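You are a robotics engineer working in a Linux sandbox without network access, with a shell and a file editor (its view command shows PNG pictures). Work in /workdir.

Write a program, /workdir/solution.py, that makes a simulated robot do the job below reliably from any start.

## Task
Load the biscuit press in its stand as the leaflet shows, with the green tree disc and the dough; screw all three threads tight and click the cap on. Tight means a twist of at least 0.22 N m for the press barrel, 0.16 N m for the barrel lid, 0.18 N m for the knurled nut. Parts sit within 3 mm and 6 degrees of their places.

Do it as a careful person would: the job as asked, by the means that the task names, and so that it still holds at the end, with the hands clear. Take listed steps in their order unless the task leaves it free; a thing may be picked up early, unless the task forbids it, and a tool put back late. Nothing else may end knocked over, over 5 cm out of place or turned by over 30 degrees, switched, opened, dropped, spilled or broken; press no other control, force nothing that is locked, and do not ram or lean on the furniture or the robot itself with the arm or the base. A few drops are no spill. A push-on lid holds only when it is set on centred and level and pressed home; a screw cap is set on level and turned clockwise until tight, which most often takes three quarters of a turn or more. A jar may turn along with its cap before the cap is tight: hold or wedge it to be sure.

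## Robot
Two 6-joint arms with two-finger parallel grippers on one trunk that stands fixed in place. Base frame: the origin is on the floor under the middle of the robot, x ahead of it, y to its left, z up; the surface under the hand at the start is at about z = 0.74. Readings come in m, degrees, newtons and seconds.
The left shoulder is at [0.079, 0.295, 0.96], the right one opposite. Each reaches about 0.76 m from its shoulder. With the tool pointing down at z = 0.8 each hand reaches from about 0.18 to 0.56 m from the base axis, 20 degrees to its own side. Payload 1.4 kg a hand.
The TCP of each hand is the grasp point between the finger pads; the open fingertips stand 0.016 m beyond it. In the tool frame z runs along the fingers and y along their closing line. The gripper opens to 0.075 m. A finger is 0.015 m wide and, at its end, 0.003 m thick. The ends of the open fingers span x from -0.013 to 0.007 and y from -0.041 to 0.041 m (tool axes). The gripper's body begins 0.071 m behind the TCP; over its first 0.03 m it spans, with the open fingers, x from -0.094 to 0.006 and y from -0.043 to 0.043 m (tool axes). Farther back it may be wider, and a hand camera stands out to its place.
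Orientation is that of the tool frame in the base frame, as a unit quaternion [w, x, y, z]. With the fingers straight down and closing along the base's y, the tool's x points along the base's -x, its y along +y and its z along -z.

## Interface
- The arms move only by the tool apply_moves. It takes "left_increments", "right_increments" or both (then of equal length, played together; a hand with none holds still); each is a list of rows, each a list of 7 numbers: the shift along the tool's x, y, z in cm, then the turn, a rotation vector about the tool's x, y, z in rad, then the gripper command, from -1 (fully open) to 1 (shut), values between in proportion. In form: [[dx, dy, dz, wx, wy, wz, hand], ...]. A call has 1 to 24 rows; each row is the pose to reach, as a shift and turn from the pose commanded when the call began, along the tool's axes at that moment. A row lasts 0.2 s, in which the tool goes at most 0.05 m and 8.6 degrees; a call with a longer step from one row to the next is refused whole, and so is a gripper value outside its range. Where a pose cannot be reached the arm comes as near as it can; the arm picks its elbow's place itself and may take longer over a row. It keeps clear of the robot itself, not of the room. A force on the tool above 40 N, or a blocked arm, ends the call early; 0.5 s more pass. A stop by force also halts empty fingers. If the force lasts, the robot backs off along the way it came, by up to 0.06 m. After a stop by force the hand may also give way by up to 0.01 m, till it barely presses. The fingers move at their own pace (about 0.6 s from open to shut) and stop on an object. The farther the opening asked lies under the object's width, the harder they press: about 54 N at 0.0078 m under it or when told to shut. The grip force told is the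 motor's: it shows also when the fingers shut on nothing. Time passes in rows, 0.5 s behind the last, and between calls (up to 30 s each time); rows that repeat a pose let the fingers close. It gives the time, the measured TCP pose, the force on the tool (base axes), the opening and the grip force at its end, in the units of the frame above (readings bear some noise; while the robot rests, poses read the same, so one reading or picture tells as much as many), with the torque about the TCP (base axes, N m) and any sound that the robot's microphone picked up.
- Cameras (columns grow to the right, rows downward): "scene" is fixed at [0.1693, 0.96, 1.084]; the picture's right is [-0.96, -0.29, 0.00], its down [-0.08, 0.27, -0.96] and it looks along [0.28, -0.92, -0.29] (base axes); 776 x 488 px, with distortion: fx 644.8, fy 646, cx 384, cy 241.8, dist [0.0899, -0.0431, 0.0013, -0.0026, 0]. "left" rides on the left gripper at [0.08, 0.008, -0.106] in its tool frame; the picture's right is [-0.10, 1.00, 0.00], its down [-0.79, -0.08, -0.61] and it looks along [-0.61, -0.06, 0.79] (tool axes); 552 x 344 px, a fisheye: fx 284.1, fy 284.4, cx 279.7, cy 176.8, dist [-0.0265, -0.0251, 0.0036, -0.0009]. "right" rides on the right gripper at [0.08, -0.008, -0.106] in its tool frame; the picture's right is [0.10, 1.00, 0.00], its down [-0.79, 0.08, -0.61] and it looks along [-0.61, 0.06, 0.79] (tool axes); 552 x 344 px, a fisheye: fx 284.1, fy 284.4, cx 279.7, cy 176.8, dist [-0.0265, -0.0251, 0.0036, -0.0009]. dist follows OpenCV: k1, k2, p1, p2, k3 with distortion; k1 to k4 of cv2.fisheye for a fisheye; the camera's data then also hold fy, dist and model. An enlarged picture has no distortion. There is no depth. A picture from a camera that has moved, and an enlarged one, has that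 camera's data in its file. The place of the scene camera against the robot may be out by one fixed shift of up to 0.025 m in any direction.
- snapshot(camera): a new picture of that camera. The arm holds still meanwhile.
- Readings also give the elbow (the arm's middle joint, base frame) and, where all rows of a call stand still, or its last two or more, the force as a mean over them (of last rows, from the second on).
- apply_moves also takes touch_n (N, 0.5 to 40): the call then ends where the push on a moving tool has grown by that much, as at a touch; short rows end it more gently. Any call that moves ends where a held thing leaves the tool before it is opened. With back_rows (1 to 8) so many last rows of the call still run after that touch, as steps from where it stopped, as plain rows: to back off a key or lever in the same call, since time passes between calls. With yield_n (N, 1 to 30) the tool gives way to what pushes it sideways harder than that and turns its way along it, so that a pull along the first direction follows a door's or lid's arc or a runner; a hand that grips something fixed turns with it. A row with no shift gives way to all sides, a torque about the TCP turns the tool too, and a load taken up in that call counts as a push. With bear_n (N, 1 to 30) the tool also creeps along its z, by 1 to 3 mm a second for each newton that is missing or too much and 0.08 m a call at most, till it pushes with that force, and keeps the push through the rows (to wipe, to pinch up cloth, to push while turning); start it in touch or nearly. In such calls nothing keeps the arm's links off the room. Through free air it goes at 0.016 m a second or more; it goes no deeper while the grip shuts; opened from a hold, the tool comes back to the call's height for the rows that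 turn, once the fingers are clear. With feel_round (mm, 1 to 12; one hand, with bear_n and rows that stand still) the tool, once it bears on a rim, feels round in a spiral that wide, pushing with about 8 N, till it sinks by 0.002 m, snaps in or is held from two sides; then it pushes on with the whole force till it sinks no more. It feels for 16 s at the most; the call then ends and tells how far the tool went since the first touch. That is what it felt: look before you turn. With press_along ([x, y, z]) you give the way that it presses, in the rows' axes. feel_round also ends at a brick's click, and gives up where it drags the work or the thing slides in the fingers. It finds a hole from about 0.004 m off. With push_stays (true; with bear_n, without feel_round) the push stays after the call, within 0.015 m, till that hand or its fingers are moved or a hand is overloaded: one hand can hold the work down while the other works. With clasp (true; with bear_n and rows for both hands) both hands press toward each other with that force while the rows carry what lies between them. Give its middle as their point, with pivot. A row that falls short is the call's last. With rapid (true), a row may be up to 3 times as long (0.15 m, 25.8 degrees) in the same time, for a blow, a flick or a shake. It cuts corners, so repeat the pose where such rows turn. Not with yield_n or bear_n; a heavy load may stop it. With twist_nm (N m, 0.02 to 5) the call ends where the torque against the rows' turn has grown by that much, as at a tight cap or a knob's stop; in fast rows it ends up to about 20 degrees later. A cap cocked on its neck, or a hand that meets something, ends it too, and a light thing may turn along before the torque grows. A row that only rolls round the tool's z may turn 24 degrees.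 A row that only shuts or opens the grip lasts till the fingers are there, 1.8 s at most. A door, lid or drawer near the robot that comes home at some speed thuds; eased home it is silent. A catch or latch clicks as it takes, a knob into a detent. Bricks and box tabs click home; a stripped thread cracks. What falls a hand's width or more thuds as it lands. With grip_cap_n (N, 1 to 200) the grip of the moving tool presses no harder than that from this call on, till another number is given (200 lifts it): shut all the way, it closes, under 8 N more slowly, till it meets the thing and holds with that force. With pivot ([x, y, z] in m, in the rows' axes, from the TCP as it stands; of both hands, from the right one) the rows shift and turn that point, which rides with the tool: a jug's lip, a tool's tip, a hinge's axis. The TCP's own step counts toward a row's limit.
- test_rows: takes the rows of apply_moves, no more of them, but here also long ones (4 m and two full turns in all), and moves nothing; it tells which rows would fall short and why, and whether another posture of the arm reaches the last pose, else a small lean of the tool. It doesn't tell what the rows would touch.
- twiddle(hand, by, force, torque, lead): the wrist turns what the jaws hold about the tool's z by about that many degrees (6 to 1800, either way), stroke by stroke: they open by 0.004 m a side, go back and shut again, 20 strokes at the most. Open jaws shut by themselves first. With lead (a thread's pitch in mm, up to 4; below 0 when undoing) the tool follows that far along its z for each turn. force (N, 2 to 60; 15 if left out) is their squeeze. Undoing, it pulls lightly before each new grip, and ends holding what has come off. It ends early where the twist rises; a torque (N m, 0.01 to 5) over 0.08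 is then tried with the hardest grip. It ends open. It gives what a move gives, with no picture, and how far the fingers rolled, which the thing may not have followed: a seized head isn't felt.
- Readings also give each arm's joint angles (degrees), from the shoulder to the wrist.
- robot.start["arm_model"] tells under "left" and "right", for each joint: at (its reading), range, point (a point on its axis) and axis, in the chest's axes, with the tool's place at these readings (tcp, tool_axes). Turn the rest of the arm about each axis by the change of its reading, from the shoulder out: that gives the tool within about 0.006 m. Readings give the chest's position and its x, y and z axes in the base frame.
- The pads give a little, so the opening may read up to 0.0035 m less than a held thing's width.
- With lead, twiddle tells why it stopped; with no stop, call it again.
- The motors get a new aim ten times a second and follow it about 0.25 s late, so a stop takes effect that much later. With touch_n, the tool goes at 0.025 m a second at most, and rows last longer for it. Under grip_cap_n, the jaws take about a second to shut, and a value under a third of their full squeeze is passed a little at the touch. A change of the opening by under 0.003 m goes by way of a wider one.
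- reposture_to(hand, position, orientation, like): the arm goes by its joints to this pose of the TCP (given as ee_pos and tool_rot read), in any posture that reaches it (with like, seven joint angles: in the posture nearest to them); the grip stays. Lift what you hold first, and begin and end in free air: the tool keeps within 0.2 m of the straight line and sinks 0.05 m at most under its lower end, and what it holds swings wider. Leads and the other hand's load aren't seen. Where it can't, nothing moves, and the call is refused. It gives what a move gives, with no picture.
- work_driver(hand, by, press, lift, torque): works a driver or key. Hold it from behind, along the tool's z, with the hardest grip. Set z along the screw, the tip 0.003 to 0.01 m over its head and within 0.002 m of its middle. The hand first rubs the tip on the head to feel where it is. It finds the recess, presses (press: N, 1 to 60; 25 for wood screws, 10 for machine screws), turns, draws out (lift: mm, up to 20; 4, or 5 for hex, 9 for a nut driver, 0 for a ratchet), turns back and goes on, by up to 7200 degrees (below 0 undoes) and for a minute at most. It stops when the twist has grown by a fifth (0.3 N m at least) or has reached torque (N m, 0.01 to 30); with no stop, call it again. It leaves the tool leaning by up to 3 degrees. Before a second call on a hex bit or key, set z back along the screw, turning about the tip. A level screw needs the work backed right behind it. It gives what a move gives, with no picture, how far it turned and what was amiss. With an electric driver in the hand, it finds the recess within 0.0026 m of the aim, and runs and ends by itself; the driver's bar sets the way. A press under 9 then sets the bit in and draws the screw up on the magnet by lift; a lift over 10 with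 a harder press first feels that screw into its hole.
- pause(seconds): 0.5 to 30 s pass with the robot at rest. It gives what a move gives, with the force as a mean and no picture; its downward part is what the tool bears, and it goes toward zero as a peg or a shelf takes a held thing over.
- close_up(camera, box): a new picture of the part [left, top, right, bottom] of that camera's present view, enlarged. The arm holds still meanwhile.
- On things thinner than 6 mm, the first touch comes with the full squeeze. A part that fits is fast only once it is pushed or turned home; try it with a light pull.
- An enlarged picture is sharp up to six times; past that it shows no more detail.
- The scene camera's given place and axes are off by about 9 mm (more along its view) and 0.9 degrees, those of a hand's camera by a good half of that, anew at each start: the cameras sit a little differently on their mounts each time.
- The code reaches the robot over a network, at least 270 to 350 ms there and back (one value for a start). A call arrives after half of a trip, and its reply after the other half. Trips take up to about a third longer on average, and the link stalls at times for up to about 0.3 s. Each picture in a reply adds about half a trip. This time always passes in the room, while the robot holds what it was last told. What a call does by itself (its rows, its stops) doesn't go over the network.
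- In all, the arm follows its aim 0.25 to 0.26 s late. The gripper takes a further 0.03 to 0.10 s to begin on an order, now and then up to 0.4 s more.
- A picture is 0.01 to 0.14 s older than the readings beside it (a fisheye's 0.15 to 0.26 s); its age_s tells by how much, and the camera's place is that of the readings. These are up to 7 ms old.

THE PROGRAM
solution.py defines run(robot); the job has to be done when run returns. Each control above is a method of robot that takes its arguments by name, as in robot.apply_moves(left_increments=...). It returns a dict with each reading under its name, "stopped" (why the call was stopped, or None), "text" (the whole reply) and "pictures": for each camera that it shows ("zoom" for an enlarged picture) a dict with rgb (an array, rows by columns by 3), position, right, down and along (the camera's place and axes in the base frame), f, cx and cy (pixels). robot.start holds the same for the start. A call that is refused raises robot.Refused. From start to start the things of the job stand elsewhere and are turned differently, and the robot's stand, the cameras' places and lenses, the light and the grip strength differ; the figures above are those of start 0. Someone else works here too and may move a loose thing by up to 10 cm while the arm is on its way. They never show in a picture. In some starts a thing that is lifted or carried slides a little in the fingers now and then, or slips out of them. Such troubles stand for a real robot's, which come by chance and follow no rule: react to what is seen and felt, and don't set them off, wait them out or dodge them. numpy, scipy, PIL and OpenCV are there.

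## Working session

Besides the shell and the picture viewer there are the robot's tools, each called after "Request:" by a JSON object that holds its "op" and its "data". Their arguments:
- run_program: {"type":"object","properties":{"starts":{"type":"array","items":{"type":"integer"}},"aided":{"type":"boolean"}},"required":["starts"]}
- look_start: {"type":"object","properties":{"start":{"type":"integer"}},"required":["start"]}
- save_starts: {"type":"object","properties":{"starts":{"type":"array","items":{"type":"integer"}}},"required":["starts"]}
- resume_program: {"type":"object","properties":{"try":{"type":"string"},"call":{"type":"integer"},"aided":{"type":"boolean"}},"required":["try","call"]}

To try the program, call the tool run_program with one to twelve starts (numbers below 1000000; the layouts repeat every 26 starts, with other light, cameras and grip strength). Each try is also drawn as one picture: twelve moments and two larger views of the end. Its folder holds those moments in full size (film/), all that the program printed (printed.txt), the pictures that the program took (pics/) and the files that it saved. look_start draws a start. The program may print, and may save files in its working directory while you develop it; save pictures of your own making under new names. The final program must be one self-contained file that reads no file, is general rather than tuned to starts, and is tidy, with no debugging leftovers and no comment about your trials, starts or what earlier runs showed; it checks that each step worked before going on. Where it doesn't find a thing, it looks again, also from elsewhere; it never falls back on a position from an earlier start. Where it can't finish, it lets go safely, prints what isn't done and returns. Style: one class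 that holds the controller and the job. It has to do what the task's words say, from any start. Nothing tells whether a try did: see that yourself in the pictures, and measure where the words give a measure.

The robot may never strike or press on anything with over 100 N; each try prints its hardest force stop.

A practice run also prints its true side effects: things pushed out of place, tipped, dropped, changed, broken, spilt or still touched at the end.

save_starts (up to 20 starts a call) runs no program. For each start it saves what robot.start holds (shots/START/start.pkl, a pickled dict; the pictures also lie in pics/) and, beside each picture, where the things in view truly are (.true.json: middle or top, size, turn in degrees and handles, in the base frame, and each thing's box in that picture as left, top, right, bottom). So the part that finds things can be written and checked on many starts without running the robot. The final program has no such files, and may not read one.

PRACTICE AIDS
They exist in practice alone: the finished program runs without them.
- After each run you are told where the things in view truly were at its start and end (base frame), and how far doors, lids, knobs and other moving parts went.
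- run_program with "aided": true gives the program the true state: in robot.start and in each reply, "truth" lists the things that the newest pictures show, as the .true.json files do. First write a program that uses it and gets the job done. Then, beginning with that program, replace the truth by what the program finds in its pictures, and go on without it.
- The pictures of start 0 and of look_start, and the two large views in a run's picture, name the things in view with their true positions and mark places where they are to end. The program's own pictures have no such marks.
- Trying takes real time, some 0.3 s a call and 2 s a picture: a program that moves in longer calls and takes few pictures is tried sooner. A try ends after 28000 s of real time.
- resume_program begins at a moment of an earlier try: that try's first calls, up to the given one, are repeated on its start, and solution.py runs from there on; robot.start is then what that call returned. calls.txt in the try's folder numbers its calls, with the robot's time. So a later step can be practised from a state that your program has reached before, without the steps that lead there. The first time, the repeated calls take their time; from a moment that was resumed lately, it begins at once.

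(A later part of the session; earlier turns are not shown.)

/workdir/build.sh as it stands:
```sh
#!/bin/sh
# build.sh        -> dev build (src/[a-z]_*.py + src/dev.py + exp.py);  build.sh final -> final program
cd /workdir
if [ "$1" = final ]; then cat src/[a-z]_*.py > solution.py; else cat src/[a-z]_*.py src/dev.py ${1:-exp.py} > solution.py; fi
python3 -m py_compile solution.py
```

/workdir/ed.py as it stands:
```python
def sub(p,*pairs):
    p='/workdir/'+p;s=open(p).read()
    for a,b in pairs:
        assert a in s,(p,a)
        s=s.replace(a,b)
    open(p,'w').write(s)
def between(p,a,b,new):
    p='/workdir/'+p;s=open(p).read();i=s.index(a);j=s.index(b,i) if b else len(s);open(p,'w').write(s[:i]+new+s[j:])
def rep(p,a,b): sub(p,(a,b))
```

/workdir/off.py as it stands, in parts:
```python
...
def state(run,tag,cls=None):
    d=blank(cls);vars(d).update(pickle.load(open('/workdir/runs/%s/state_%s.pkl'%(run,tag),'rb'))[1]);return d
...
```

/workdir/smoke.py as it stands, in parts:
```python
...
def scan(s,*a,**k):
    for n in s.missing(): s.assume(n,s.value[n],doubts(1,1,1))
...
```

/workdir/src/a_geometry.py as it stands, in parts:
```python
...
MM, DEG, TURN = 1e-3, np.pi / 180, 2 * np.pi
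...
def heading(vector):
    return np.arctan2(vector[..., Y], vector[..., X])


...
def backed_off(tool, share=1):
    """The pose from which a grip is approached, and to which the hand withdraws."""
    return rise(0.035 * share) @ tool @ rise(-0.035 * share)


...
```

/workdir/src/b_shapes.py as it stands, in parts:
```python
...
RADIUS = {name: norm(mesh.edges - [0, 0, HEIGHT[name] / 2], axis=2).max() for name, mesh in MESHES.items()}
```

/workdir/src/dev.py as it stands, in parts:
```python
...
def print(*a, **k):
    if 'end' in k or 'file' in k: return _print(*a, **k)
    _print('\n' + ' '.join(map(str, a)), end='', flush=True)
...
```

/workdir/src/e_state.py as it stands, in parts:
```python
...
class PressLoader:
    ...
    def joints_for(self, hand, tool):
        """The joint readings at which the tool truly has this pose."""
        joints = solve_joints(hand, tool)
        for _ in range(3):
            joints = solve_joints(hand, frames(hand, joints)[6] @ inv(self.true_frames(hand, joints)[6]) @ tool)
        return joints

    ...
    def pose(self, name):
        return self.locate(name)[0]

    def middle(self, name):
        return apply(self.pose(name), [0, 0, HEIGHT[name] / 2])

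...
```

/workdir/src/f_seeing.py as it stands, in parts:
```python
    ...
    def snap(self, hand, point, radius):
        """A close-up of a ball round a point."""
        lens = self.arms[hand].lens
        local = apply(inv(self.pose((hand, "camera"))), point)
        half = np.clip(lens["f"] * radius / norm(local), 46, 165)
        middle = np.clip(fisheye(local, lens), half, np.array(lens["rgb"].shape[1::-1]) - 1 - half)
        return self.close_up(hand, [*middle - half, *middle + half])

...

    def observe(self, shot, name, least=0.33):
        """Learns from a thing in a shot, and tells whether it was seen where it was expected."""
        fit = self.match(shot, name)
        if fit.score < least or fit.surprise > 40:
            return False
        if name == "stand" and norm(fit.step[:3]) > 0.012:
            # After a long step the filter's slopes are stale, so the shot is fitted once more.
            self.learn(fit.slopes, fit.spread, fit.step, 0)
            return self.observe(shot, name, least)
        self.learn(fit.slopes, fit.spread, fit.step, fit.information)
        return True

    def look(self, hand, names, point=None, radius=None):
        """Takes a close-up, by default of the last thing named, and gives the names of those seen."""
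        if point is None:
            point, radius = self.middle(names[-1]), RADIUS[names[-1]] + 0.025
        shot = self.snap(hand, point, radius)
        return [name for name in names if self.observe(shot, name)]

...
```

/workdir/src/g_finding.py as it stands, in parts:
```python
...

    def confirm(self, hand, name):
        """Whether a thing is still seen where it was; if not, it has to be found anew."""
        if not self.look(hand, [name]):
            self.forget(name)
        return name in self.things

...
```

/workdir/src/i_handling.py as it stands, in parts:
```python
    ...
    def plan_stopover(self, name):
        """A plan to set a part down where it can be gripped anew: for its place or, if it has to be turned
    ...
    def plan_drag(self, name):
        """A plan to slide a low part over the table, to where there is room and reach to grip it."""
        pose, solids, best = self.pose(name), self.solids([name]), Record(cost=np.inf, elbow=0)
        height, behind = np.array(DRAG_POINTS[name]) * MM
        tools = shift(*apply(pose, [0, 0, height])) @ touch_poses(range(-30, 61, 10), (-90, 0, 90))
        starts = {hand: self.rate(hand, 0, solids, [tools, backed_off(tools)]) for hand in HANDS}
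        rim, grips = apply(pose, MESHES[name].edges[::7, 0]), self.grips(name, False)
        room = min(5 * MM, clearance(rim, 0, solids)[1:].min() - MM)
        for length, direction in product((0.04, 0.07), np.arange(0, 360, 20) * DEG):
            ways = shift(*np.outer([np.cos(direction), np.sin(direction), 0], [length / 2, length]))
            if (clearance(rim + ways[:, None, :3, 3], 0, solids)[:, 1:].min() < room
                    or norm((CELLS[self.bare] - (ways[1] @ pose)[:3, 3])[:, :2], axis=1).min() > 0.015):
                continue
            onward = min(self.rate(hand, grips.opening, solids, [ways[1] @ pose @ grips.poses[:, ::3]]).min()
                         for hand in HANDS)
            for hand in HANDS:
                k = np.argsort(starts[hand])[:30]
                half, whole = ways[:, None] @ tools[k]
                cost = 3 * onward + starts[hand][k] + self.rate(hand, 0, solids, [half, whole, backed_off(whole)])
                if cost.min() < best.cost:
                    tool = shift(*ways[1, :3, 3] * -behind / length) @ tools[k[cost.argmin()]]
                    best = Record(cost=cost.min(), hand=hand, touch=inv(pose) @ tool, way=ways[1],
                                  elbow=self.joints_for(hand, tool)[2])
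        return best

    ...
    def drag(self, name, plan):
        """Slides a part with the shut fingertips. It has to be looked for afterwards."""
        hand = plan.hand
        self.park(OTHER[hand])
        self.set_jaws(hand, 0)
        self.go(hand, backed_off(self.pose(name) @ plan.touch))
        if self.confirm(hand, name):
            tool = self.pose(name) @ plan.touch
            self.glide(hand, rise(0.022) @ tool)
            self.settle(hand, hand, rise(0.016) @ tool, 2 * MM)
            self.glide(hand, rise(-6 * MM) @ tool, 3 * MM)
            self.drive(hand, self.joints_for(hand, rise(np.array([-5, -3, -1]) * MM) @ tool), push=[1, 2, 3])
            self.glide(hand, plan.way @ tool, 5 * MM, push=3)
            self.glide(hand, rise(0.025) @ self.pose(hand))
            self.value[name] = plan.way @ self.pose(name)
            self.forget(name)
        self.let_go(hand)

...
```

```bash
cd /workdir && export OMP_NUM_THREADS=1 OPENBLAS_NUM_THREADS=1; cat > p.py <<'E'
from ed import *
rep('src/f_seeing.py','def observe(self, shot, name, least=0.33):','def observe(self, shot, name, least=0.33, surprise=40):')
rep('src/f_seeing.py','fit.surprise > 40:','fit.surprise > surprise:')
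rep('src/g_finding.py','''    def confirm(self, hand, name):
        """Whether a thing is still seen where it was; if not, it has to be found anew."""
        if not self.look(hand, [name]):
''','''    def confirm(self, hand, name, **limits):
        """Whether a thing is still seen where it was; if not, it has to be found anew."""
        if not self.observe(self.snap(hand, self.middle(name), RADIUS[name] + 0.025), name, **limits):
''')
rep('src/i_handling.py','''                self.confirm(hand, name)
                self.scan(hand)''','''                self.confirm(hand, name, surprise=11)
                self.scan(hand)''')
rep('src/i_handling.py','''backed_off(whole)])
''','''backed_off(whole)])
                # A part that is touched behind its middle tips over unless it is drawn straight back.
                cost += behind / MM * (1 + np.cos(direction - heading(tools[k, :, Z])))
''')
E
python3 p.py; sed -n 40,94p src/a_geometry.py; cat > c83.py <<'E'
from off import *
for r in ('054_start316','054_start342'):
    d=state(r,'cap'); n='cap'
    for xy in (None,(.736,-.083),(.74,-.2),(.78,-.17)):
        if xy: d.value[n][:2,3]=xy
        P=d.pose(n); p=d.plan_drag(n); s=d.plan_stopover(n); print(P[:2,3],'stop %.1f %.0f'%(s.cost,s.elbow/DEG),end=' ')
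        if p.cost==np.inf: print('none'); continue
        T=P@p.touch; print('drag %.1f'%p.cost,p.way[:2,3]*1e3,'az %.0f'%(heading(T[:,Z])/DEG),(d.joints_for('right',T)/DEG).round())
E
python3 c83.py;  ./build.sh; python3 smoke.py 049_start220 nut 4 | tail -2
```

```text
    i, j = (axis + 1) % 3, (axis + 2) % 3
    pose[..., i, i] = pose[..., j, j] = np.cos(angle)
    pose[..., j, i], pose[..., i, j] = np.sin(angle), -np.sin(angle)
    return pose


def as_pose(step):
    """The pose that a screw motion leads to, given as a shift and a rotation vector."""
    way, spin = np.array(step, float).reshape(2, 3)
    pose = shift(*way + np.cross(spin, way / 2 + np.cross(spin, way) / 6))
    pose[:3, :3] = cv2.Rodrigues(spin)[0]
    return pose


def as_step(pose):
    """The screw motion that leads to a pose."""
    place, spin = pose[..., :3, 3], Rotation.from_matrix(pose[..., :3, :3]).as_rotvec()
    return np.concatenate([place - np.cross(spin, place / 2 - np.cross(spin, place) / 12), spin], -1)


def straight(start, end, pace, turn_pace):
    """Poses that lead from one pose to another in even steps of at most these sizes."""
    step = as_step(inv(start) @ end)
    count = int(max(norm(step[:3]) / pace, norm(step[3:]) / turn_pace)) + 1
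    return [start @ as_pose(step * k / count) for k in range(1, count)] + [end]


def apply(pose, points):
    return np.asarray(points) @ pose[:3, :3].T + pose[:3, 3]


def adjoint(pose):
    """Maps a small step in a pose's own axes to the same motion about the origin."""
    out = np.kron(np.eye(2), pose[:3, :3])
    out[:3, 3:] = np.cross(pose[:3, 3], pose[:3, :3].T).T
    return out


def wrap(angle, period=TURN):
    return (angle + period / 2) % period - period / 2


def heading(vector):
    return np.arctan2(vector[..., Y], vector[..., X])


def lean(pose):
    return np.arccos(np.clip(pose[..., Z, Z], -1, 1))


def steps(start, end, pace):
    return np.linspace(start, end, int(abs(end - start) / pace) + 2)[1:]


def eased(path):
[ 0.76 -0.14] stop 22.3 26 drag 3.0 [-65.78 -23.94] az 20 [ 16.  84.  41.  -3.  86. -88.]
[ 0.74 -0.08] stop 16.6 33 drag 2.9 [-65.78 -23.94] az 20 [ 21.  84.  42.  -3.  91. -85.]
[ 0.74 -0.2 ] stop 6.1 38 drag 2.8 [-70.   0.] az 0 [ 15.  80.  49.  -6. 103. -78.]
[ 0.78 -0.17] stop inf 0 drag 3.9 [-65.78 -23.94] az 20 [ 12.  97.  14.  12.  83. -90.]
[ 0.76 -0.14] stop 23.9 24 drag 3.0 [-65.78 -23.94] az 20 [ 16.  85.  40.  -2.  86. -88.]
[ 0.74 -0.08] stop 17.0 32 drag 2.9 [-65.78 -23.94] az 20 [ 21.  84.  42.  -3.  91. -85.]
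[ 0.74 -0.2 ] stop 6.2 43 drag 2.8 [-70.   0.] az 0 [ 15.  80.  49.  -6. 103. -78.]
[ 0.78 -0.17] stop inf 0 drag 3.9 [-65.78 -23.94] az 20 [ 12.  97.  14.  12.  83. -90.]
== checkpoint nut call 484 time 956.5 real 0
Not done: <lambda>() got an unexpected keyword argument 'surprise', so that nut, cap could not be mounted.
```

```bash
cd /workdir && export OMP_NUM_THREADS=1 OPENBLAS_NUM_THREADS=1; grep -n "observe" smoke.py; sed -i '/observe/s/\*a:/*a,**k:/' smoke.py; grep -n "observe" smoke.py; python3 smoke.py 049_start220 nut 4 | tail -2; ./build.sh final; wc solution.py; tail -3 solution.py; python3 -m pyflakes solution.py 2>&1 | head
```

```text
24:Dev.snap=lambda s,h,*a:Record(hand=h);Dev.observe=lambda s,*a:True;Dev.match=lambda s,*a:Record(score=s.random.random())
24:Dev.snap=lambda s,h,*a,**k:Record(hand=h);Dev.observe=lambda s,*a:True;Dev.match=lambda s,*a:Record(score=s.random.random())
== checkpoint nut call 484 time 956.5 real 0
Not done: <lambda>() got an unexpected keyword argument 'surprise', so that nut, cap could not be mounted.  1994  13137 107176 solution.py

def run(robot):
    PressLoader(robot).load()
python3.13: No module named pyflakes
```

```bash
cd /workdir && export OMP_NUM_THREADS=1 OPENBLAS_NUM_THREADS=1; sed -i 's/Dev.observe=lambda s,\*a:/Dev.observe=lambda s,*a,**k:/' smoke.py; ./build.sh; python3 smoke.py 049_start220 nut 4 | tail -2; ./build.sh final; tail -3 solution.py
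```

```text
>> cap foot [  0.   0. 211.] lean 0.0 yaw 0.0 stand [524.4  45.3] 35.2 TRUE [-121. -199.    0.] -76.0 0 [0.527, 0.047] 35.0
Not done: the bar is clamped askew.
def run(robot):
    PressLoader(robot).load()
```

Request:
{"op": "run_program", "data": {"starts": [308,309,310,311,312,313,314,315,317,318,319,320]}}

```text
start 308: the program ran to its end; ended at 1344 s after 623 calls; force stops 0; side effects: none; picture: runs/055_start308/film.png
truly, at the start (base frame, m): filling stand middle [0.405, -0.061, 0.752], turned 72.0 degrees; disc ring middle [0.444, 0.172, 0.749], turned 20.0 degrees; tree disc middle [0.579, 0.194, 0.76], turned -95.0 degrees; chilled dough roll middle [0.338, 0.324, 0.772], turned 160.0 degrees; press plunger middle [0.669, 0.057, 0.807], turned -31.0 degrees; finger bar middle [0.425, -0.381, 0.744], turned -50.0 degrees; press barrel middle [0.559, -0.014, 0.785], turned -102.0 degrees; barrel lid middle [0.555, -0.472, 0.757], turned 82.0 degrees; knurled nut middle [0.365, -0.27, 0.746], turned 155.0 degrees; push cap middle [0.554, -0.214, 0.753], turned 69.0 degrees; dough coaster middle [0.4, 0.275, 0.743], turned -90.0 degrees; star disc middle [0.586, 0.272, 0.76], turned -95.0 degrees
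truly, at the end (base frame, m): filling stand middle [0.405, -0.061, 0.752], turned 71.0 degrees; disc ring middle [0.405, -0.061, 0.763], turned 9.0 degrees; tree disc middle [0.405, -0.06, 0.76], turned -110.0 degrees; chilled dough roll middle [0.405, -0.062, 0.795], turned 131.0 degrees; press plunger middle [0.405, -0.06, 0.895], turned -60.0 degrees; finger bar middle [0.405, -0.061, 0.863], turned -18.0 degrees; press barrel middle [0.405, -0.061, 0.808], turned 36.0 degrees; barrel lid middle [0.405, -0.061, 0.861], turned -58.0 degrees; knurled nut middle [0.405, -0.061, 0.873], turned 158.0 degrees; push cap middle [0.405, -0.06, 0.964], turned 99.0 degrees; dough coaster middle [0.4, 0.275, 0.743], turned -90.0 degrees; star disc middle [0.586, 0.272, 0.76], turned -95.0 degrees; disc rest middle [0.579, 0.194, 0.749], turned -95.0 degrees
Trying again: the ring is not where it was.
The press is loaded, its three threads are tight and the cap has clicked on.

start 309: the program ran to its end; ended at 1603 s after 751 calls; force stops 0; side effects: none; picture: runs/055_start309/film.png
truly, at the start (base frame, m): filling stand middle [0.387, 0.12, 0.752], turned 7.0 degrees; disc ring middle [0.22, 0.244, 0.749], turned -165.0 degrees; tree disc middle [0.41, 0.347, 0.76], turned -101.0 degrees; chilled dough roll middle [0.316, 0.297, 0.758], turned 39.0 degrees; press plunger middle [0.468, -0.233, 0.807], turned -20.0 degrees; finger bar middle [0.388, -0.061, 0.744], turned 70.0 degrees; press barrel middle [0.316, 0.237, 0.785], turned 2.0 degrees; barrel lid middle [0.257, 0.051, 0.757], turned -92.0 degrees; knurled nut middle [0.587, -0.227, 0.746], turned -133.0 degrees; push cap middle [0.228, -0.088, 0.753], turned 142.0 degrees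; heart disc middle [0.395, 0.271, 0.76], turned -101.0 degrees; dough coaster middle [0.258, 0.38, 0.743], turned -113.0 degrees; disc rest middle [0.41, 0.347, 0.749], turned -101.0 degrees; star disc middle [0.425, 0.424, 0.76], turned -101.0 degrees; biscuit press leaflet middle [0.66, 0.213, 0.873], turned -99.0 degrees
truly, at the end (base frame, m): filling stand middle [0.387, 0.12, 0.752], turned 6.0 degrees; disc ring middle [0.387, 0.12, 0.763], turned -116.0 degrees; tree disc middle [0.388, 0.121, 0.76], turned -147.0 degrees; chilled dough roll middle [0.388, 0.121, 0.795], turned -75.0 degrees; press plunger middle [0.387, 0.12, 0.895], turned 20.0 degrees; finger bar middle [0.387, 0.12, 0.863], turned 96.0 degrees; press barrel middle [0.387, 0.12, 0.808], turned 155.0 degrees; barrel lid middle [0.387, 0.12, 0.861], turned 23.0 degrees; knurled nut middle [0.387, 0.12, 0.873], turned -89.0 degrees; push cap middle [0.387, 0.12, 0.964], turned -101.0 degrees; dough coaster middle [0.258, 0.38, 0.743], turned -113.0 degrees; heart disc middle [0.395, 0.271, 0.76], turned -101.0 degrees; star disc middle [0.425, 0.424, 0.76], turned -101.0 degrees; disc rest middle [0.41, 0.347, 0.749], turned -101.0 degrees; biscuit press leaflet middle [0.66, 0.213, 0.873], turned -99.0 degrees
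Trying again: the nut is not where it was.
The press is loaded, its three threads are tight and the cap has clicked on.

start 310: the program ran to its end; ended at 1685 s after 750 calls; force stops 0; side effects: none; picture: runs/055_start310/film.png
truly, at the start (base frame, m): filling stand middle [0.634, 0.028, 0.752], turned 34.0 degrees; disc ring middle [0.431, -0.069, 0.749], turned 37.0 degrees; tree disc middle [0.659, 0.283, 0.76], turned -110.0 degrees; chilled dough roll middle [0.531, 0.445, 0.772], turned 172.0 degrees; press plunger middle [0.463, 0.125, 0.807], turned -102.0 degrees; finger bar middle [0.672, -0.389, 0.744], turned -39.0 degrees; press barrel middle [0.392, 0.225, 0.785], turned 14.0 degrees; barrel lid middle [0.376, -0.171, 0.757], turned 10.0 degrees; knurled nut middle [0.452, -0.203, 0.746], turned 63.0 degrees; push cap middle [0.385, -0.29, 0.753], turned 115.0 degrees; dough coaster middle [0.45, 0.375, 0.743], turned -90.0 degrees; heart disc middle [0.632, 0.209, 0.76], turned -110.0 degrees; disc rest middle [0.659, 0.283, 0.749], turned -110.0 degrees; star disc middle [0.685, 0.356, 0.76], turned -110.0 degrees
truly, at the end (base frame, m): filling stand middle [0.634, 0.028, 0.752], turned 34.0 degrees; disc ring middle [0.634, 0.028, 0.763], turned 32.0 degrees; chilled dough roll middle [0.633, 0.029, 0.795], turned 136.0 degrees; press plunger middle [0.634, 0.028, 0.895], turned -110.0 degrees; finger bar middle [0.633, 0.028, 0.863], turned -56.0 degrees; press barrel middle [0.634, 0.028, 0.808], turned 144.0 degrees; barrel lid middle [0.634, 0.028, 0.861], turned -139.0 degrees; knurled nut middle [0.634, 0.028, 0.873], turned 73.0 degrees; push cap middle [0.634, 0.028, 0.964], turned 149.0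 degrees; dough coaster middle [0.45, 0.375, 0.743], turned -90.0 degrees
The press is loaded, its three threads are tight and the cap has clicked on.

start 311: the program ran to its end; ended at 1419 s after 630 calls; force stops 0; side effects: none; picture: runs/055_start311/film.png
truly, at the start (base frame, m): filling stand middle [0.543, 0.035, 0.752], turned -133.0 degrees; disc ring middle [0.375, 0.113, 0.749], turned -58.0 degrees; tree disc middle [0.598, 0.315, 0.76], turned -73.0 degrees; chilled dough roll middle [0.386, 0.261, 0.772], turned -76.0 degrees; press plunger middle [0.29, -0.238, 0.807], turned -110.0 degrees; finger bar middle [0.548, -0.229, 0.744], turned 16.0 degrees; press barrel middle [0.3, 0.239, 0.785], turned 60.0 degrees; barrel lid middle [0.332, -0.041, 0.757], turned -116.0 degrees; knurled nut middle [0.507, -0.311, 0.746], turned -149.0 degrees; push cap middle [0.381, -0.125, 0.753], turned 96.0 degrees; dough coaster middle [0.35, 0.425, 0.743], turned -90.0 degrees; heart disc middle [0.621, 0.241, 0.76], turned -73.0 degrees; disc rest middle [0.598, 0.315, 0.749], turned -73.0 degrees; star disc middle [0.575, 0.39, 0.76], turned -73.0 degrees; biscuit press leaflet middle [0.786, 0.087, 0.873], turned -93.0 degrees
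truly, at the end (base frame, m): filling stand middle [0.543, 0.036, 0.752], turned -133.0 degrees; disc ring middle [0.543, 0.036, 0.763], turned -76.0 degrees; tree disc middle [0.543, 0.035, 0.76], turned -76.0 degrees; chilled dough roll middle [0.542, 0.036, 0.795], turned -102.0 degrees; press plunger middle [0.543, 0.036, 0.895], turned -64.0 degrees; finger bar middle [0.543, 0.035, 0.863], turned -41.0 degrees; press barrel middle [0.543, 0.036, 0.808], turned -168.0 degrees; barrel lid middle [0.543, 0.036, 0.861], turned 82.0 degrees; knurled nut middle [0.543, 0.036, 0.873], turned -68.0 degrees; push cap middle [0.381, -0.125, 0.753], turned 96.0 degrees; dough coaster middle [0.35, 0.425, 0.743], turned -90.0 degrees; star disc middle [0.575, 0.39, 0.76], turned -73.0 degrees; disc rest middle [0.598, 0.315, 0.749], turned -73.0 degrees
Not done: the fingers lost their hold on the nut, so that nut, cap could not be mounted.

start 312: the program ran to its end; ended at 1443 s after 668 calls; force stops 0; side effects: none; picture: runs/055_start312/film.png
truly, at the start (base frame, m): filling stand middle [0.421, 0.078, 0.752], turned 164.0 degrees; disc ring middle [0.31, 0.33, 0.749], turned -86.0 degrees; tree disc middle [0.523, 0.338, 0.76], turned -80.0 degrees; chilled dough roll middle [0.489, 0.523, 0.772], turned -20.0 degrees; press plunger middle [0.366, -0.205, 0.807], turned -42.0 degrees; finger bar middle [0.523, -0.134, 0.744], turned -121.0 degrees; press barrel middle [0.377, 0.243, 0.785], turned -148.0 degrees; barrel lid middle [0.592, 0.155, 0.757], turned -73.0 degrees; knurled nut middle [0.287, -0.14, 0.746], turned -178.0 degrees; push cap middle [0.37, -0.078, 0.753], turned -21.0 degrees; heart disc middle [0.536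, 0.261, 0.76], turned -80.0 degrees; disc rest middle [0.523, 0.338, 0.749], turned -80.0 degrees; dough coaster middle [0.35, 0.475, 0.743], turned -90.0 degrees; star disc middle [0.51, 0.415, 0.76], turned -80.0 degrees
truly, at the end (base frame, m): filling stand middle [0.421, 0.078, 0.752], turned 164.0 degrees; disc ring middle [0.421, 0.078, 0.763], turned -138.0 degrees; tree disc middle [0.422, 0.078, 0.76], turned -79.0 degrees; chilled dough roll middle [0.421, 0.077, 0.795], turned -82.0 degrees; press plunger middle [0.422, 0.078, 0.895], turned -19.0 degrees; finger bar middle [0.421, 0.078, 0.863], turned -107.0 degrees; press barrel middle [0.421, 0.078, 0.808], turned 4.0 degrees; barrel lid middle [0.421, 0.078, 0.861], turned 89.0 degrees; knurled nut middle [0.421, 0.078, 0.873], turned 175.0 degrees; push cap middle [0.422, 0.078, 0.964], turned -16.0 degrees; dough coaster middle [0.35, 0.475, 0.743], turned -90.0 degrees; star disc middle [0.51, 0.415, 0.76], turned -80.0 degrees; disc rest middle [0.523, 0.338, 0.749], turned -80.0 degrees; heart disc middle [0.536, 0.261, 0.76], turned -80.0 degrees
The press is loaded, its three threads are tight and the cap has clicked on.

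start 313: the program ran to its end; ended at 1586 s after 691 calls; force stops 0; side effects: none; picture: runs/055_start313/film.png
truly, at the start (base frame, m): filling stand middle [0.392, 0.04, 0.752], turned 68.0 degrees; disc ring middle [0.661, 0.14, 0.749], turned -2.0 degrees; tree disc middle [0.57, 0.311, 0.76], turned -96.0 degrees; chilled dough roll middle [0.353, 0.415, 0.758], turned -146.0 degrees; press plunger middle [0.47, -0.084, 0.807], turned -177.0 degrees; finger bar middle [0.642, 0.017, 0.744], turned 114.0 degrees; press barrel middle [0.546, 0.138, 0.785], turned 150.0 degrees; barrel lid middle [0.546, 0.01, 0.757], turned 119.0 degrees; knurled nut middle [0.49, -0.38, 0.746], turned 164.0 degrees; push cap middle [0.548, -0.153, 0.753], turned -25.0 degrees; dough coaster middle [0.413, 0.333, 0.743], turned -124.0 degrees; heart disc middle [0.562, 0.234, 0.76], turned -96.0 degrees; disc rest middle [0.57, 0.311, 0.749], turned -96.0 degrees; star disc middle [0.577, 0.389, 0.76], turned -96.0 degrees
truly, at the end (base frame, m): filling stand middle [0.392, 0.041, 0.752], turned 67.0 degrees; disc ring middle [0.391, 0.041, 0.763], turned -53.0 degrees; tree disc middle [0.391, 0.042, 0.76], turned 178.0 degrees; chilled dough roll middle [0.393, 0.04, 0.795], turned -133.0 degrees; press plunger middle [0.391, 0.041, 0.895], turned -159.0 degrees; finger bar middle [0.391, 0.041, 0.863], turned 159.0 degrees; press barrel middle [0.391, 0.041, 0.808], turned -69.0 degrees; barrel lid middle [0.391, 0.041, 0.861], turned -63.0 degrees; knurled nut middle [0.391, 0.041, 0.873], turned 174.0 degrees; push cap middle [0.391, 0.041, 0.964], turned 4.0 degrees; dough coaster middle [0.413, 0.333, 0.743], turned -124.0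 degrees; star disc middle [0.577, 0.389, 0.76], turned -96.0 degrees; disc rest middle [0.57, 0.311, 0.749], turned -96.0 degrees; heart disc middle [0.562, 0.234, 0.76], turned -96.0 degrees
The press is loaded, its three threads are tight and the cap has clicked on.

start 314: the program ran to its end; ended at 1567 s after 725 calls; force stops 0; side effects: none; picture: runs/055_start314/film.png
truly, at the start (base frame, m): filling stand middle [0.559, -0.082, 0.752], turned 12.0 degrees; disc ring middle [0.291, 0.077, 0.749], turned 6.0 degrees; tree disc middle [0.565, 0.187, 0.76], turned -95.0 degrees; chilled dough roll middle [0.283, 0.298, 0.778], turned -143.0 degrees; press plunger middle [0.594, -0.222, 0.807], turned -138.0 degrees; finger bar middle [0.38, 0.0, 0.744], turned -10.0 degrees; press barrel middle [0.452, 0.214, 0.785], turned -92.0 degrees; barrel lid middle [0.36, -0.142, 0.757], turned 153.0 degrees; knurled nut middle [0.387, -0.389, 0.746], turned 168.0 degrees; push cap middle [0.453, -0.213, 0.753], turned -80.0 degrees; dough coaster middle [0.322, 0.298, 0.743], turned -74.0 degrees; star disc middle [0.572, 0.265, 0.76], turned -95.0 degrees; heart disc middle [0.558, 0.109, 0.76], turned -95.0 degrees; disc rest middle [0.565, 0.187, 0.749], turned -95.0 degrees
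truly, at the end (base frame, m): filling stand middle [0.559, -0.082, 0.752], turned 11.0 degrees; disc ring middle [0.559, -0.082, 0.763], turned -51.0 degrees; tree disc middle [0.559, -0.082, 0.76], turned -82.0 degrees; chilled dough roll middle [0.559, -0.084, 0.795], turned 168.0 degrees; press plunger middle [0.56, -0.082, 0.895], turned -125.0 degrees; finger bar middle [0.559, -0.082, 0.863], turned -78.0 degrees; press barrel middle [0.559, -0.082, 0.808], turned 46.0 degrees; barrel lid middle [0.559, -0.082, 0.861], turned -8.0 degrees; knurled nut middle [0.559, -0.082, 0.873], turned -107.0 degrees; push cap middle [0.56, -0.082, 0.964], turned -69.0 degrees; dough coaster middle [0.322, 0.298, 0.743], turned -74.0 degrees; star disc middle [0.572, 0.265, 0.76], turned -95.0 degrees; disc rest middle [0.565, 0.187, 0.749], turned -95.0 degrees
The press is loaded, its three threads are tight and the cap has clicked on.

start 315: the program ran to its end; ended at 1370 s after 645 calls; force stops 0; side effects: none; picture: runs/055_start315/film.png
truly, at the start (base frame, m): filling stand middle [0.465, -0.032, 0.752], turned -90.0 degrees; disc ring middle [0.43, 0.133, 0.749], turned 175.0 degrees; tree disc middle [0.563, 0.214, 0.76], turned -89.0 degrees; chilled dough roll middle [0.459, 0.359, 0.778], turned 121.0 degrees; press plunger middle [0.619, -0.2, 0.807], turned 54.0 degrees; finger bar middle [0.384, -0.364, 0.744], turned 69.0 degrees; press barrel middle [0.636, 0.019, 0.785], turned 100.0 degrees; barrel lid middle [0.33, -0.235, 0.757], turned 68.0 degrees; knurled nut middle [0.493, -0.169, 0.746], turned -54.0 degrees; push cap middle [0.633, -0.297, 0.753], turned -157.0 degrees; heart disc middle [0.564, 0.136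, 0.76], turned -89.0 degrees; dough coaster middle [0.451, 0.322, 0.743], turned -71.0 degrees; disc rest middle [0.563, 0.214, 0.749], turned -89.0 degrees; star disc middle [0.563, 0.292, 0.76], turned -89.0 degrees
truly, at the end (base frame, m): filling stand middle [0.465, -0.031, 0.752], turned -91.0 degrees; disc ring middle [0.465, -0.031, 0.763], turned 146.0 degrees; tree disc middle [0.465, -0.031, 0.76], turned -104.0 degrees; chilled dough roll middle [0.465, -0.033, 0.795], turned 69.0 degrees; press plunger middle [0.465, -0.03, 0.895], turned 72.0 degrees; finger bar middle [0.466, -0.03, 0.863], turned -2.0 degrees; press barrel middle [0.465, -0.031, 0.808], turned -106.0 degrees; barrel lid middle [0.465, -0.031, 0.861], turned -86.0 degrees; knurled nut middle [0.465, -0.031, 0.873], turned -71.0 degrees; push cap middle [0.465, -0.03, 0.964], turned -128.0 degrees; dough coaster middle [0.451, 0.322, 0.743], turned -71.0 degrees; star disc middle [0.563, 0.292, 0.76], turned -89.0 degrees; disc rest middle [0.563, 0.214, 0.749], turned -89.0 degrees
The press is loaded, its three threads are tight and the cap has clicked on.

start 317: the program ran to its end; ended at 1475 s after 681 calls; force stops 0; side effects: none; picture: runs/055_start317/film.png
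truly, at the start (base frame, m): filling stand middle [0.354, 0.041, 0.752], turned -120.0 degrees; disc ring middle [0.644, 0.292, 0.749], turned -164.0 degrees; tree disc middle [0.52, 0.31, 0.76], turned -90.0 degrees; chilled dough roll middle [0.361, 0.265, 0.772], turned -111.0 degrees; press plunger middle [0.497, -0.121, 0.807], turned 85.0 degrees; finger bar middle [0.382, -0.369, 0.744], turned 28.0 degrees; press barrel middle [0.282, 0.277, 0.785], turned -37.0 degrees; barrel lid middle [0.592, 0.093, 0.757], turned 70.0 degrees; knurled nut middle [0.501, -0.384, 0.746], turned -11.0 degrees; push cap middle [0.564, -0.01, 0.753], turned -20.0 degrees; dough coaster middle [0.35, 0.425, 0.743], turned -90.0 degrees; star disc middle [0.52, 0.388, 0.76], turned -90.0 degrees; disc rest middle [0.52, 0.31, 0.749], turned -90.0 degrees; heart disc middle [0.52, 0.232, 0.76], turned -90.0 degrees
truly, at the end (base frame, m): filling stand middle [0.354, 0.041, 0.752], turned -121.0 degrees; disc ring middle [0.354, 0.042, 0.763], turned 117.0 degrees; tree disc middle [0.355, 0.041, 0.76], turned -102.0 degrees; chilled dough roll middle [0.354, 0.043, 0.795], turned -125.0 degrees; press plunger middle [0.353, 0.041, 0.895], turned 108.0 degrees; finger bar middle [0.353, 0.041, 0.863], turned -30.0 degrees; press barrel middle [0.354, 0.042, 0.808], turned 108.0 degrees; barrel lid middle [0.354, 0.042, 0.861], turned -136.0 degrees; knurled nut middle [0.354, 0.042, 0.873], turned 33.0 degrees; push cap middle [0.353, 0.041, 0.964], turned -2.0 degrees; dough coaster middle [0.35, 0.425, 0.743], turned -90.0 degrees; star disc middle [0.52, 0.388, 0.76], turned -90.0 degrees; disc rest middle [0.52, 0.31, 0.749], turned -90.0 degrees; heart disc middle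 [0.52, 0.232, 0.76], turned -90.0 degrees
The press is loaded, its three threads are tight and the cap has clicked on.

start 318: the program ran to its end; ended at 1525 s after 670 calls; force stops 0; side effects: none; picture: runs/055_start318/film.png
truly, at the start (base frame, m): filling stand middle [0.467, 0.117, 0.752], turned 27.0 degrees; disc ring middle [0.365, 0.339, 0.749], turned 58.0 degrees; tree disc middle [0.565, 0.392, 0.76], turned -77.0 degrees; chilled dough roll middle [0.459, 0.338, 0.772], turned -53.0 degrees; press plunger middle [0.604, 0.088, 0.807], turned 147.0 degrees; finger bar middle [0.518, -0.135, 0.744], turned 53.0 degrees; press barrel middle [0.624, 0.212, 0.785], turned -17.0 degrees; barrel lid middle [0.423, -0.317, 0.757], turned -47.0 degrees; knurled nut middle [0.322, 0.018, 0.746], turned 71.0 degrees; push cap middle [0.351, -0.126, 0.753], turned 50.0 degrees; heart disc middle [0.583, 0.316, 0.76], turned -77.0 degrees; dough coaster middle [0.4, 0.475, 0.743], turned -90.0 degrees; disc rest middle [0.565, 0.392, 0.749], turned -77.0 degrees; star disc middle [0.548, 0.468, 0.76], turned -77.0 degrees; biscuit press leaflet middle [0.794, 0.207, 0.873], turned -98.0 degrees
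truly, at the end (base frame, m): filling stand middle [0.467, 0.117, 0.752], turned 27.0 degrees; disc ring middle [0.467, 0.117, 0.763], turned 24.0 degrees; chilled dough roll middle [0.467, 0.116, 0.795], turned -88.0 degrees; press plunger middle [0.468, 0.117, 0.895], turned 152.0 degrees; finger bar middle [0.468, 0.117, 0.863], turned 116.0 degrees; press barrel middle [0.467, 0.117, 0.808], turned 136.0 degrees; barrel lid middle [0.467, 0.117, 0.861], turned 156.0 degrees; knurled nut middle [0.467, 0.117, 0.873], turned 62.0 degrees; push cap middle [0.468, 0.117, 0.964], turned 77.0 degrees; dough coaster middle [0.4, 0.475, 0.743], turned -90.0 degrees; star disc middle [0.548, 0.468, 0.76], turned -77.0 degrees; disc rest middle [0.565, 0.392, 0.749], turned -77.0 degrees; heart disc middle [0.583, 0.316, 0.76], turned -77.0 degrees
The press is loaded, its three threads are tight and the cap has clicked on.

start 319: the program ran to its end; ended at 1544 s after 695 calls; force stops 0; side effects: none; picture: runs/055_start319/film.png
truly, at the start (base frame, m): filling stand middle [0.507, -0.034, 0.752], turned -169.0 degrees; disc ring middle [0.339, 0.126, 0.749], turned -148.0 degrees; tree disc middle [0.561, 0.291, 0.76], turned -78.0 degrees; chilled dough roll middle [0.353, 0.26, 0.772], turned 164.0 degrees; press plunger middle [0.434, -0.419, 0.807], turned -153.0 degrees; finger bar middle [0.452, -0.184, 0.744], turned 5.0 degrees; press barrel middle [0.541, 0.109, 0.785], turned -98.0 degrees; barrel lid middle [0.574, -0.233, 0.757], turned -82.0 degrees; knurled nut middle [0.312, -0.179, 0.746], turned -142.0 degrees; push cap middle [0.321, -0.269, 0.753], turned -146.0 degrees; dough coaster middle [0.4, 0.375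, 0.743], turned -90.0 degrees; star disc middle [0.545, 0.367, 0.76], turned -78.0 degrees; disc rest middle [0.561, 0.291, 0.749], turned -78.0 degrees; heart disc middle [0.578, 0.215, 0.76], turned -78.0 degrees
truly, at the end (base frame, m): filling stand middle [0.507, -0.034, 0.752], turned -169.0 degrees; disc ring middle [0.507, -0.034, 0.763], turned 129.0 degrees; tree disc middle [0.506, -0.033, 0.76], turned -88.0 degrees; chilled dough roll middle [0.506, -0.035, 0.795], turned 134.0 degrees; press plunger middle [0.507, -0.034, 0.895], turned -104.0 degrees; finger bar middle [0.508, -0.034, 0.863], turned 102.0 degrees; press barrel middle [0.507, -0.034, 0.808], turned 50.0 degrees; barrel lid middle [0.507, -0.034, 0.861], turned 117.0 degrees; knurled nut middle [0.507, -0.034, 0.873], turned -148.0 degrees; push cap middle [0.507, -0.034, 0.964], turned -115.0 degrees; dough coaster middle [0.4, 0.375, 0.743], turned -90.0 degrees; star disc middle [0.545, 0.367, 0.76], turned -78.0 degrees; disc rest middle [0.561, 0.291, 0.749], turned -78.0 degrees; heart disc middle [0.578, 0.215, 0.76], turned -78.0 degrees
The press is loaded, its three threads are tight and the cap has clicked on.

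start 320: the program ran to its end; ended at 1522 s after 695 calls; force stops 0; side effects: none; picture: runs/055_start320/film.png
truly, at the start (base frame, m): filling stand middle [0.52, -0.003, 0.752], turned 11.0 degrees; disc ring middle [0.393, 0.226, 0.749], turned -107.0 degrees; tree disc middle [0.522, 0.257, 0.76], turned -105.0 degrees; chilled dough roll middle [0.307, 0.224, 0.772], turned -54.0 degrees; press plunger middle [0.374, -0.224, 0.807], turned 52.0 degrees; finger bar middle [0.345, 0.012, 0.744], turned -33.0 degrees; press barrel middle [0.686, 0.071, 0.785], turned -77.0 degrees; barrel lid middle [0.364, 0.121, 0.757], turned 106.0 degrees; knurled nut middle [0.551, -0.205, 0.746], turned -60.0 degrees; push cap middle [0.525, -0.141, 0.753], turned -127.0 degrees; dough coaster middle [0.4, 0.375, 0.743], turned -90.0 degrees; star disc middle [0.543, 0.332, 0.76], turned -105.0 degrees; disc rest middle [0.522, 0.257, 0.749], turned -105.0 degrees; heart disc middle [0.502, 0.182, 0.76], turned -105.0 degrees
truly, at the end (base frame, m): filling stand middle [0.519, -0.003, 0.752], turned 9.0 degrees; disc ring middle [0.519, -0.003, 0.763], turned -173.0 degrees; chilled dough roll middle [0.518, -0.002, 0.795], turned -86.0 degrees; press plunger middle [0.519, -0.004, 0.895], turned 75.0 degrees; finger bar middle [0.519, -0.004, 0.863], turned -79.0 degrees; press barrel middle [0.519, -0.003, 0.808], turned 98.0 degrees; barrel lid middle [0.519, -0.003, 0.861], turned -97.0 degrees; knurled nut middle [0.519, -0.003, 0.873], turned -36.0 degrees; push cap middle [0.519, -0.004, 0.964], turned -118.0 degrees; dough coaster middle [0.4, 0.375, 0.743], turned -90.0 degrees; star disc middle [0.543, 0.332, 0.76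], turned -105.0 degrees; disc rest middle [0.522, 0.257, 0.749], turned -105.0 degrees; heart disc middle [0.502, 0.182, 0.76], turned -105.0 degrees
The press is loaded, its three threads are tight and the cap has clicked on.
```

```bash
cd /workdir; cp solution.py old/solution_055.py; cp -r src old/src_055; ls runs/055_start311 runs/055_start311/pics | tail -22; tail -32 runs/055_start311/calls.txt | cut -c1-260
```

```text
607_zoom.json
607_zoom.png
620_zoom.json
620_zoom.png
632_zoom.json
632_zoom.png
645_zoom.json
645_zoom.png
655_zoom.json
655_zoom.png
656_zoom.json
656_zoom.png
659_zoom.json
659_zoom.png
662_zoom.json
662_zoom.png
670_zoom.json
670_zoom.png
671_zoom.json
671_zoom.png
677_zoom.json
677_zoom.png
599 1328.5 s apply_moves
600 1328.8 s close_up
601 1330.4 s apply_moves
602 1332.4 s apply_moves
603 1332.7 s close_up
604 1334.6 s apply_moves
605 1337.5 s apply_moves
606 1340.6 s apply_moves
607 1342.0 s apply_moves
608 1343.3 s apply_moves
609 1345.9 s apply_moves
610 1347.1 s apply_moves
611 1347.4 s close_up
612 1347.8 s close_up
613 1367.5 s apply_moves
614 1373.0 s apply_moves
615 1376.6 s apply_moves
616 1378.8 s apply_moves
617 1379.2 s close_up
618 1380.8 s apply_moves
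619 1385.2 s apply_moves
620 1388.0 s apply_moves
621 1391.1 s apply_moves
622 1393.9 s apply_moves
623 1396.7 s apply_moves
624 1398.0 s apply_moves
625 1399.2 s apply_moves
626 1404.6 s apply_moves
627 1405.9 s apply_moves
628 1409.5 s apply_moves
629 1415.2 s apply_moves
630 1419.2 s apply_moves
```

```bash
cd /workdir && ls runs/055_start311 runs/055_start311/film; python3 - <<'E'
import cv2,numpy as np
im=[cv2.resize(cv2.imread('runs/055_start311/pics/%d_zoom.png'%n),(552,552)) for n in (662,670,671,677)]
cv2.imwrite('v/a.png',np.hstack(im))
E
cat e5.py | head -5; grep -A60 "checkpoint nut_held" runs/054_start305/log.txt | cut -c1-150 | tail -52
```

```text
runs/055_start311:
calls.txt
film
film.png
pics
printed.txt
solution.py

runs/055_start311/film:
00_0s.png
01_39s.png
02_94s.png
03_148s.png
04_212s.png
05_337s.png
06_470s.png
07_727s.png
08_852s.png
09_996s.png
10_1231s.png
11_1419s.png
RESUME=('039_start90','bar')
def experiment(d):
    d.verbose = True; drag = d.drag; count = []
    def limited(*a):
        count.append(1); assert len(count) < 3; drag(*a)
   #490l stand 0.90/0/0.2 lid 0.58/1/0.4
   #491r stand 0.84/0/0.3 lid 0.50/1/0.4 nut 0.86/0/1.6 nut 0.64/0/0.4 s1.6
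   #493l stand 0.95/1/0.5 lid 0.61/0/0.2
   #494r MISS-stand 0.27/0/0.2 MISS-lid 0.28/1/0.5 nut 0.79/1/1.6 nut 0.59/0/0.4
LOWER nut lid True [-0.3 -0.1  8.2] true [ 0. -1.] [-0.6 -0.1  2.4] lean 0.2 grip [-0.6  0.1 -0.9 -0.   0.2 -0. ] [-0.1, 0.1, 0.2]
   #496 turn 75 dz -2.8 twist 0.09 w 30.6 top 133.3 pad [ -0.2   0.4 143.8] [-2.6, -0.8, 0.1]
   #497 turn -0 dz 2.6 twist 0.02 w 30.6 top 133.3 pad [  0.4   0.5 146.4] [-2.5, 0.3, -4.5] s1.0
   #502 turn 95 dz -1.2 twist 0.09 w 30.0 top 132.9 pad [ -0.6  -1.4 145.4] [-3.2, -1.3, 0.9]
   #503 turn -0 dz 1.5 twist -0.01 w 30.0 top 132.9 pad [  0.3  -1.6 146.8] [0.8, -1.3, -0.9]
   #504r stand 0.78/1/0.8 nut 0.81/1/1.8
   #508 turn 95 dz -0.7 twist 0.04 w 29.8 top 132.7 pad [ -0.8  -0.8 147.7] [-1.0, 0.0, 2.1]
   #509 turn 0 dz 0.8 twist 0.05 w 29.8 top 132.7 pad [ -0.3  -1.4 148.5] [-0.3, 0.1, -0.3]
   #513 turn 95 dz -0.9 twist 0.08 w 30.2 top 132.2 pad [ -0.1  -0.9 145.7] [-1.7, -0.2, 1.7]
   #514 turn 0 dz 1.0 twist 0.03 w 30.2 top 132.2 pad [ -0.   -1.8 146.7] [-1.0, -0.5, -1.2]
   #515r stand 0.73/1/1.0 nut 0.79/1/1.6
   #519 turn 95 dz -0.7 twist 0.04 w 30.7 top 131.4 pad [  0.5   0.2 145.5] [-2.4, -0.4, 1.5]
   #520 turn 0 dz 0.6 twist 0.04 w 30.7 top 131.4 pad [  0.4  -0.7 146.1] [-1.9, 0.5, 0.0]
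   #524 turn 95 dz -0.9 twist 0.08 w 30.8 top 130.9 pad [ -0.2  -1.1 144.1] [-1.3, -0.2, 2.1]
   #525 turn 0 dz 0.9 twist 0.09 w 30.8 top 130.9 pad [  0.1  -0.9 145.1] [-0.7, -1.7, -0.5]
   #526r stand 0.75/0/0.5 nut 0.77/1/1.6
   #530 turn 95 dz -1.0 twist 0.08 w 30.4 top 130.3 pad [  0.2   0.7 144. ] [-2.4, -0.1, 1.9]
   #531 turn 0 dz 0.8 twist 0.05 w 30.4 top 130.3 pad [  0.6  -0.1 144.8] [-1.6, 0.3, 0.2]
   #535 turn 95 dz -1.0 twist 0.02 w 30.2 top 129.8 pad [  0.7   0.6 141.5] [-3.2, -1.3, 0.8]
   #536 turn -0 dz 1.4 twist 0.00 w 30.2 top 129.8 pad [  1.1   0.2 142.8] [-0.3, 0.6, -3.6]
   #537r stand 0.78/1/1.1 nut 0.77/2/1.4
   #541 turn 95 dz -0.9 twist 0.08 w 29.9 top 128.7 pad [  0.2  -0.7 140.9] [-3.2, -0.6, 0.4]
   #542 turn -0 dz 1.2 twist 0.01 w 29.9 top 128.7 pad [  0.6  -0.5 142.1] [0.8, -1.4, -2.3]
   #546 turn 95 dz -1.3 twist 0.03 w 30.6 top 128.2 pad [ -0.1  -0.1 140.6] [-2.3, -0.8, 2.0]
   #547 turn 0 dz 1.2 twist 0.02 w 30.6 top 128.2 pad [  0.1  -0.6 141.8] [-0.4, -0.8, -1.5]
   #548r stand 0.78/2/1.3 nut 0.78/1/1.8
   #552 turn 95 dz -0.9 twist 0.06 w 30.8 top 127.9 pad [  1.1  -0.3 140.6] [-2.9, -1.4, 1.1]
   #553 turn 0 dz 1.1 twist 0.04 w 30.8 top 127.9 pad [  1.5  -0.6 141.6] [2.4, -0.8, -0.7]
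   #557l stand 0.49/1/1.1 barrel 0.50/0/0.7 MISS-dough 0.24/0/0.2 plunger 0.81/0/0.2 MISS-lid 0.25/1/0.3 nut 0.60/4/1.8
   #558r stand 0.75/1/0.7 ring 0.40/0/0.9 barrel 0.60/1/1.3 MISS-dough 0.21/1/0.2 plunger 0.74/2/1.1 lid 0.60/0/1.0 nut 0.72/1/1.8 bar 0.68/2/1.1 bar 
>> bar foot [ -0.2  -0.5 118.4] lean 1.6 yaw 89.1 stand [387.3  42.3] 101.9 TRUE [  0.    0.  118.5] -169.0 0 [0.388, 0.042] 102.0
   #563l stand 0.95/0/0.4 nut 0.66/1/0.8
   #567 apply_moves stopped in row 17 (left hand): the torque grew by the amount asked; the commanded pose is now the measured one 
   #567 turn 62 dz -0.2 twist -0.04 w 30.4 top 127.7 pad [  0.6  -0.8 140.5] [0.2, -0.7, 0.1]
   #568r stand 0.75/1/0.5 nut 0.57/1/0.4
   #569 turn 2 dz -1.3 twist 0.16 w 30.4 top 127.7 pad [ -0.1   0.7 139.2] [0.6, -2.2, 2.4]
   #570 turn 1 dz -0.1 twist 0.29 w 30.4 top 127.7 pad [ -0.2   0.7 139.1] [-1.2, -2.4, 2.0]
   #571 turn 2 dz 0.0 twist 0.29 w 30.4 top 127.7 pad [ -0.1   0.7 139.1] [-1.2, -1.1, 2.9]
   #572 turn 2 dz -0.1 twist 0.37 w 30.4 top 127.7 pad [ -0.    0.7 139. ] [-0.9, -0.6, 3.0]
   #573 turn 2 dz -0.1 twist 0.43 w 30.4 top 127.7 pad [ -0.2   0.7 138.9] [-1.1, -1.0, 3.4]
   #574 turn 1 dz 0.1 twist 0.48 w 30.4 top 127.7 pad [ -0.2   1.1 139. ] [-0.5, -2.6, 4.3]
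   #575 turn 2 dz 0.0 twist 0.51 w 30.4 top 127.7 pad [  0.1   1.3 139.1] [-1.4, -1.4, 4.8]
   #576 turn -0 dz 1.5 twist 0.04 w 30.4 top 127.7 pad [  0.7   0.1 140.7] [0.9, -1.1, -0.6]
   #580l stand 0.98/0/0.2 barrel 0.70/0/0.1 MISS-dough 0.19/1/0.9 plunger 0.67/2/1.1 lid 0.60/0/0.6 nut 0.78/2/1.3
   #581r stand 0.76/1/0.4 ring 0.47/0/0.4 barrel 0.76/1/2.4 MISS-dough 0.23/0/0.6 plunger 0.63/2/0.5 lid 0.71/0/0.5 nut 0.80/1/1.8 bar 0.82/2/1.3 bar 
>> bar foot [ -0.1  -0.4 117.9] lean 1.8 yaw 87.8 stand [387.3  41.5] 101.9 TRUE [  0.    0.  118.5] -170.0 0 [0.388, 0.042] 102.0
   #582l MISS-stand 0.05/0/0.1 MISS-barrel 0.27/0/0.6 dough 0.39/4/0.8 plunger 0.36/6/0.9 MISS-lid 0.09/0/0.1 MISS-bar 0.07/0/0.1
   #583r stand 0.66/0/0.2 ring 0.49/0/0.3 barrel 0.54/1/0.7 MISS-dough 0.20/0/0.4 plunger 0.67/0/1.4 lid 0.71/0/0.9 bar 0.55/0/0.7 nut 0.81/2/2.0 MISS
```

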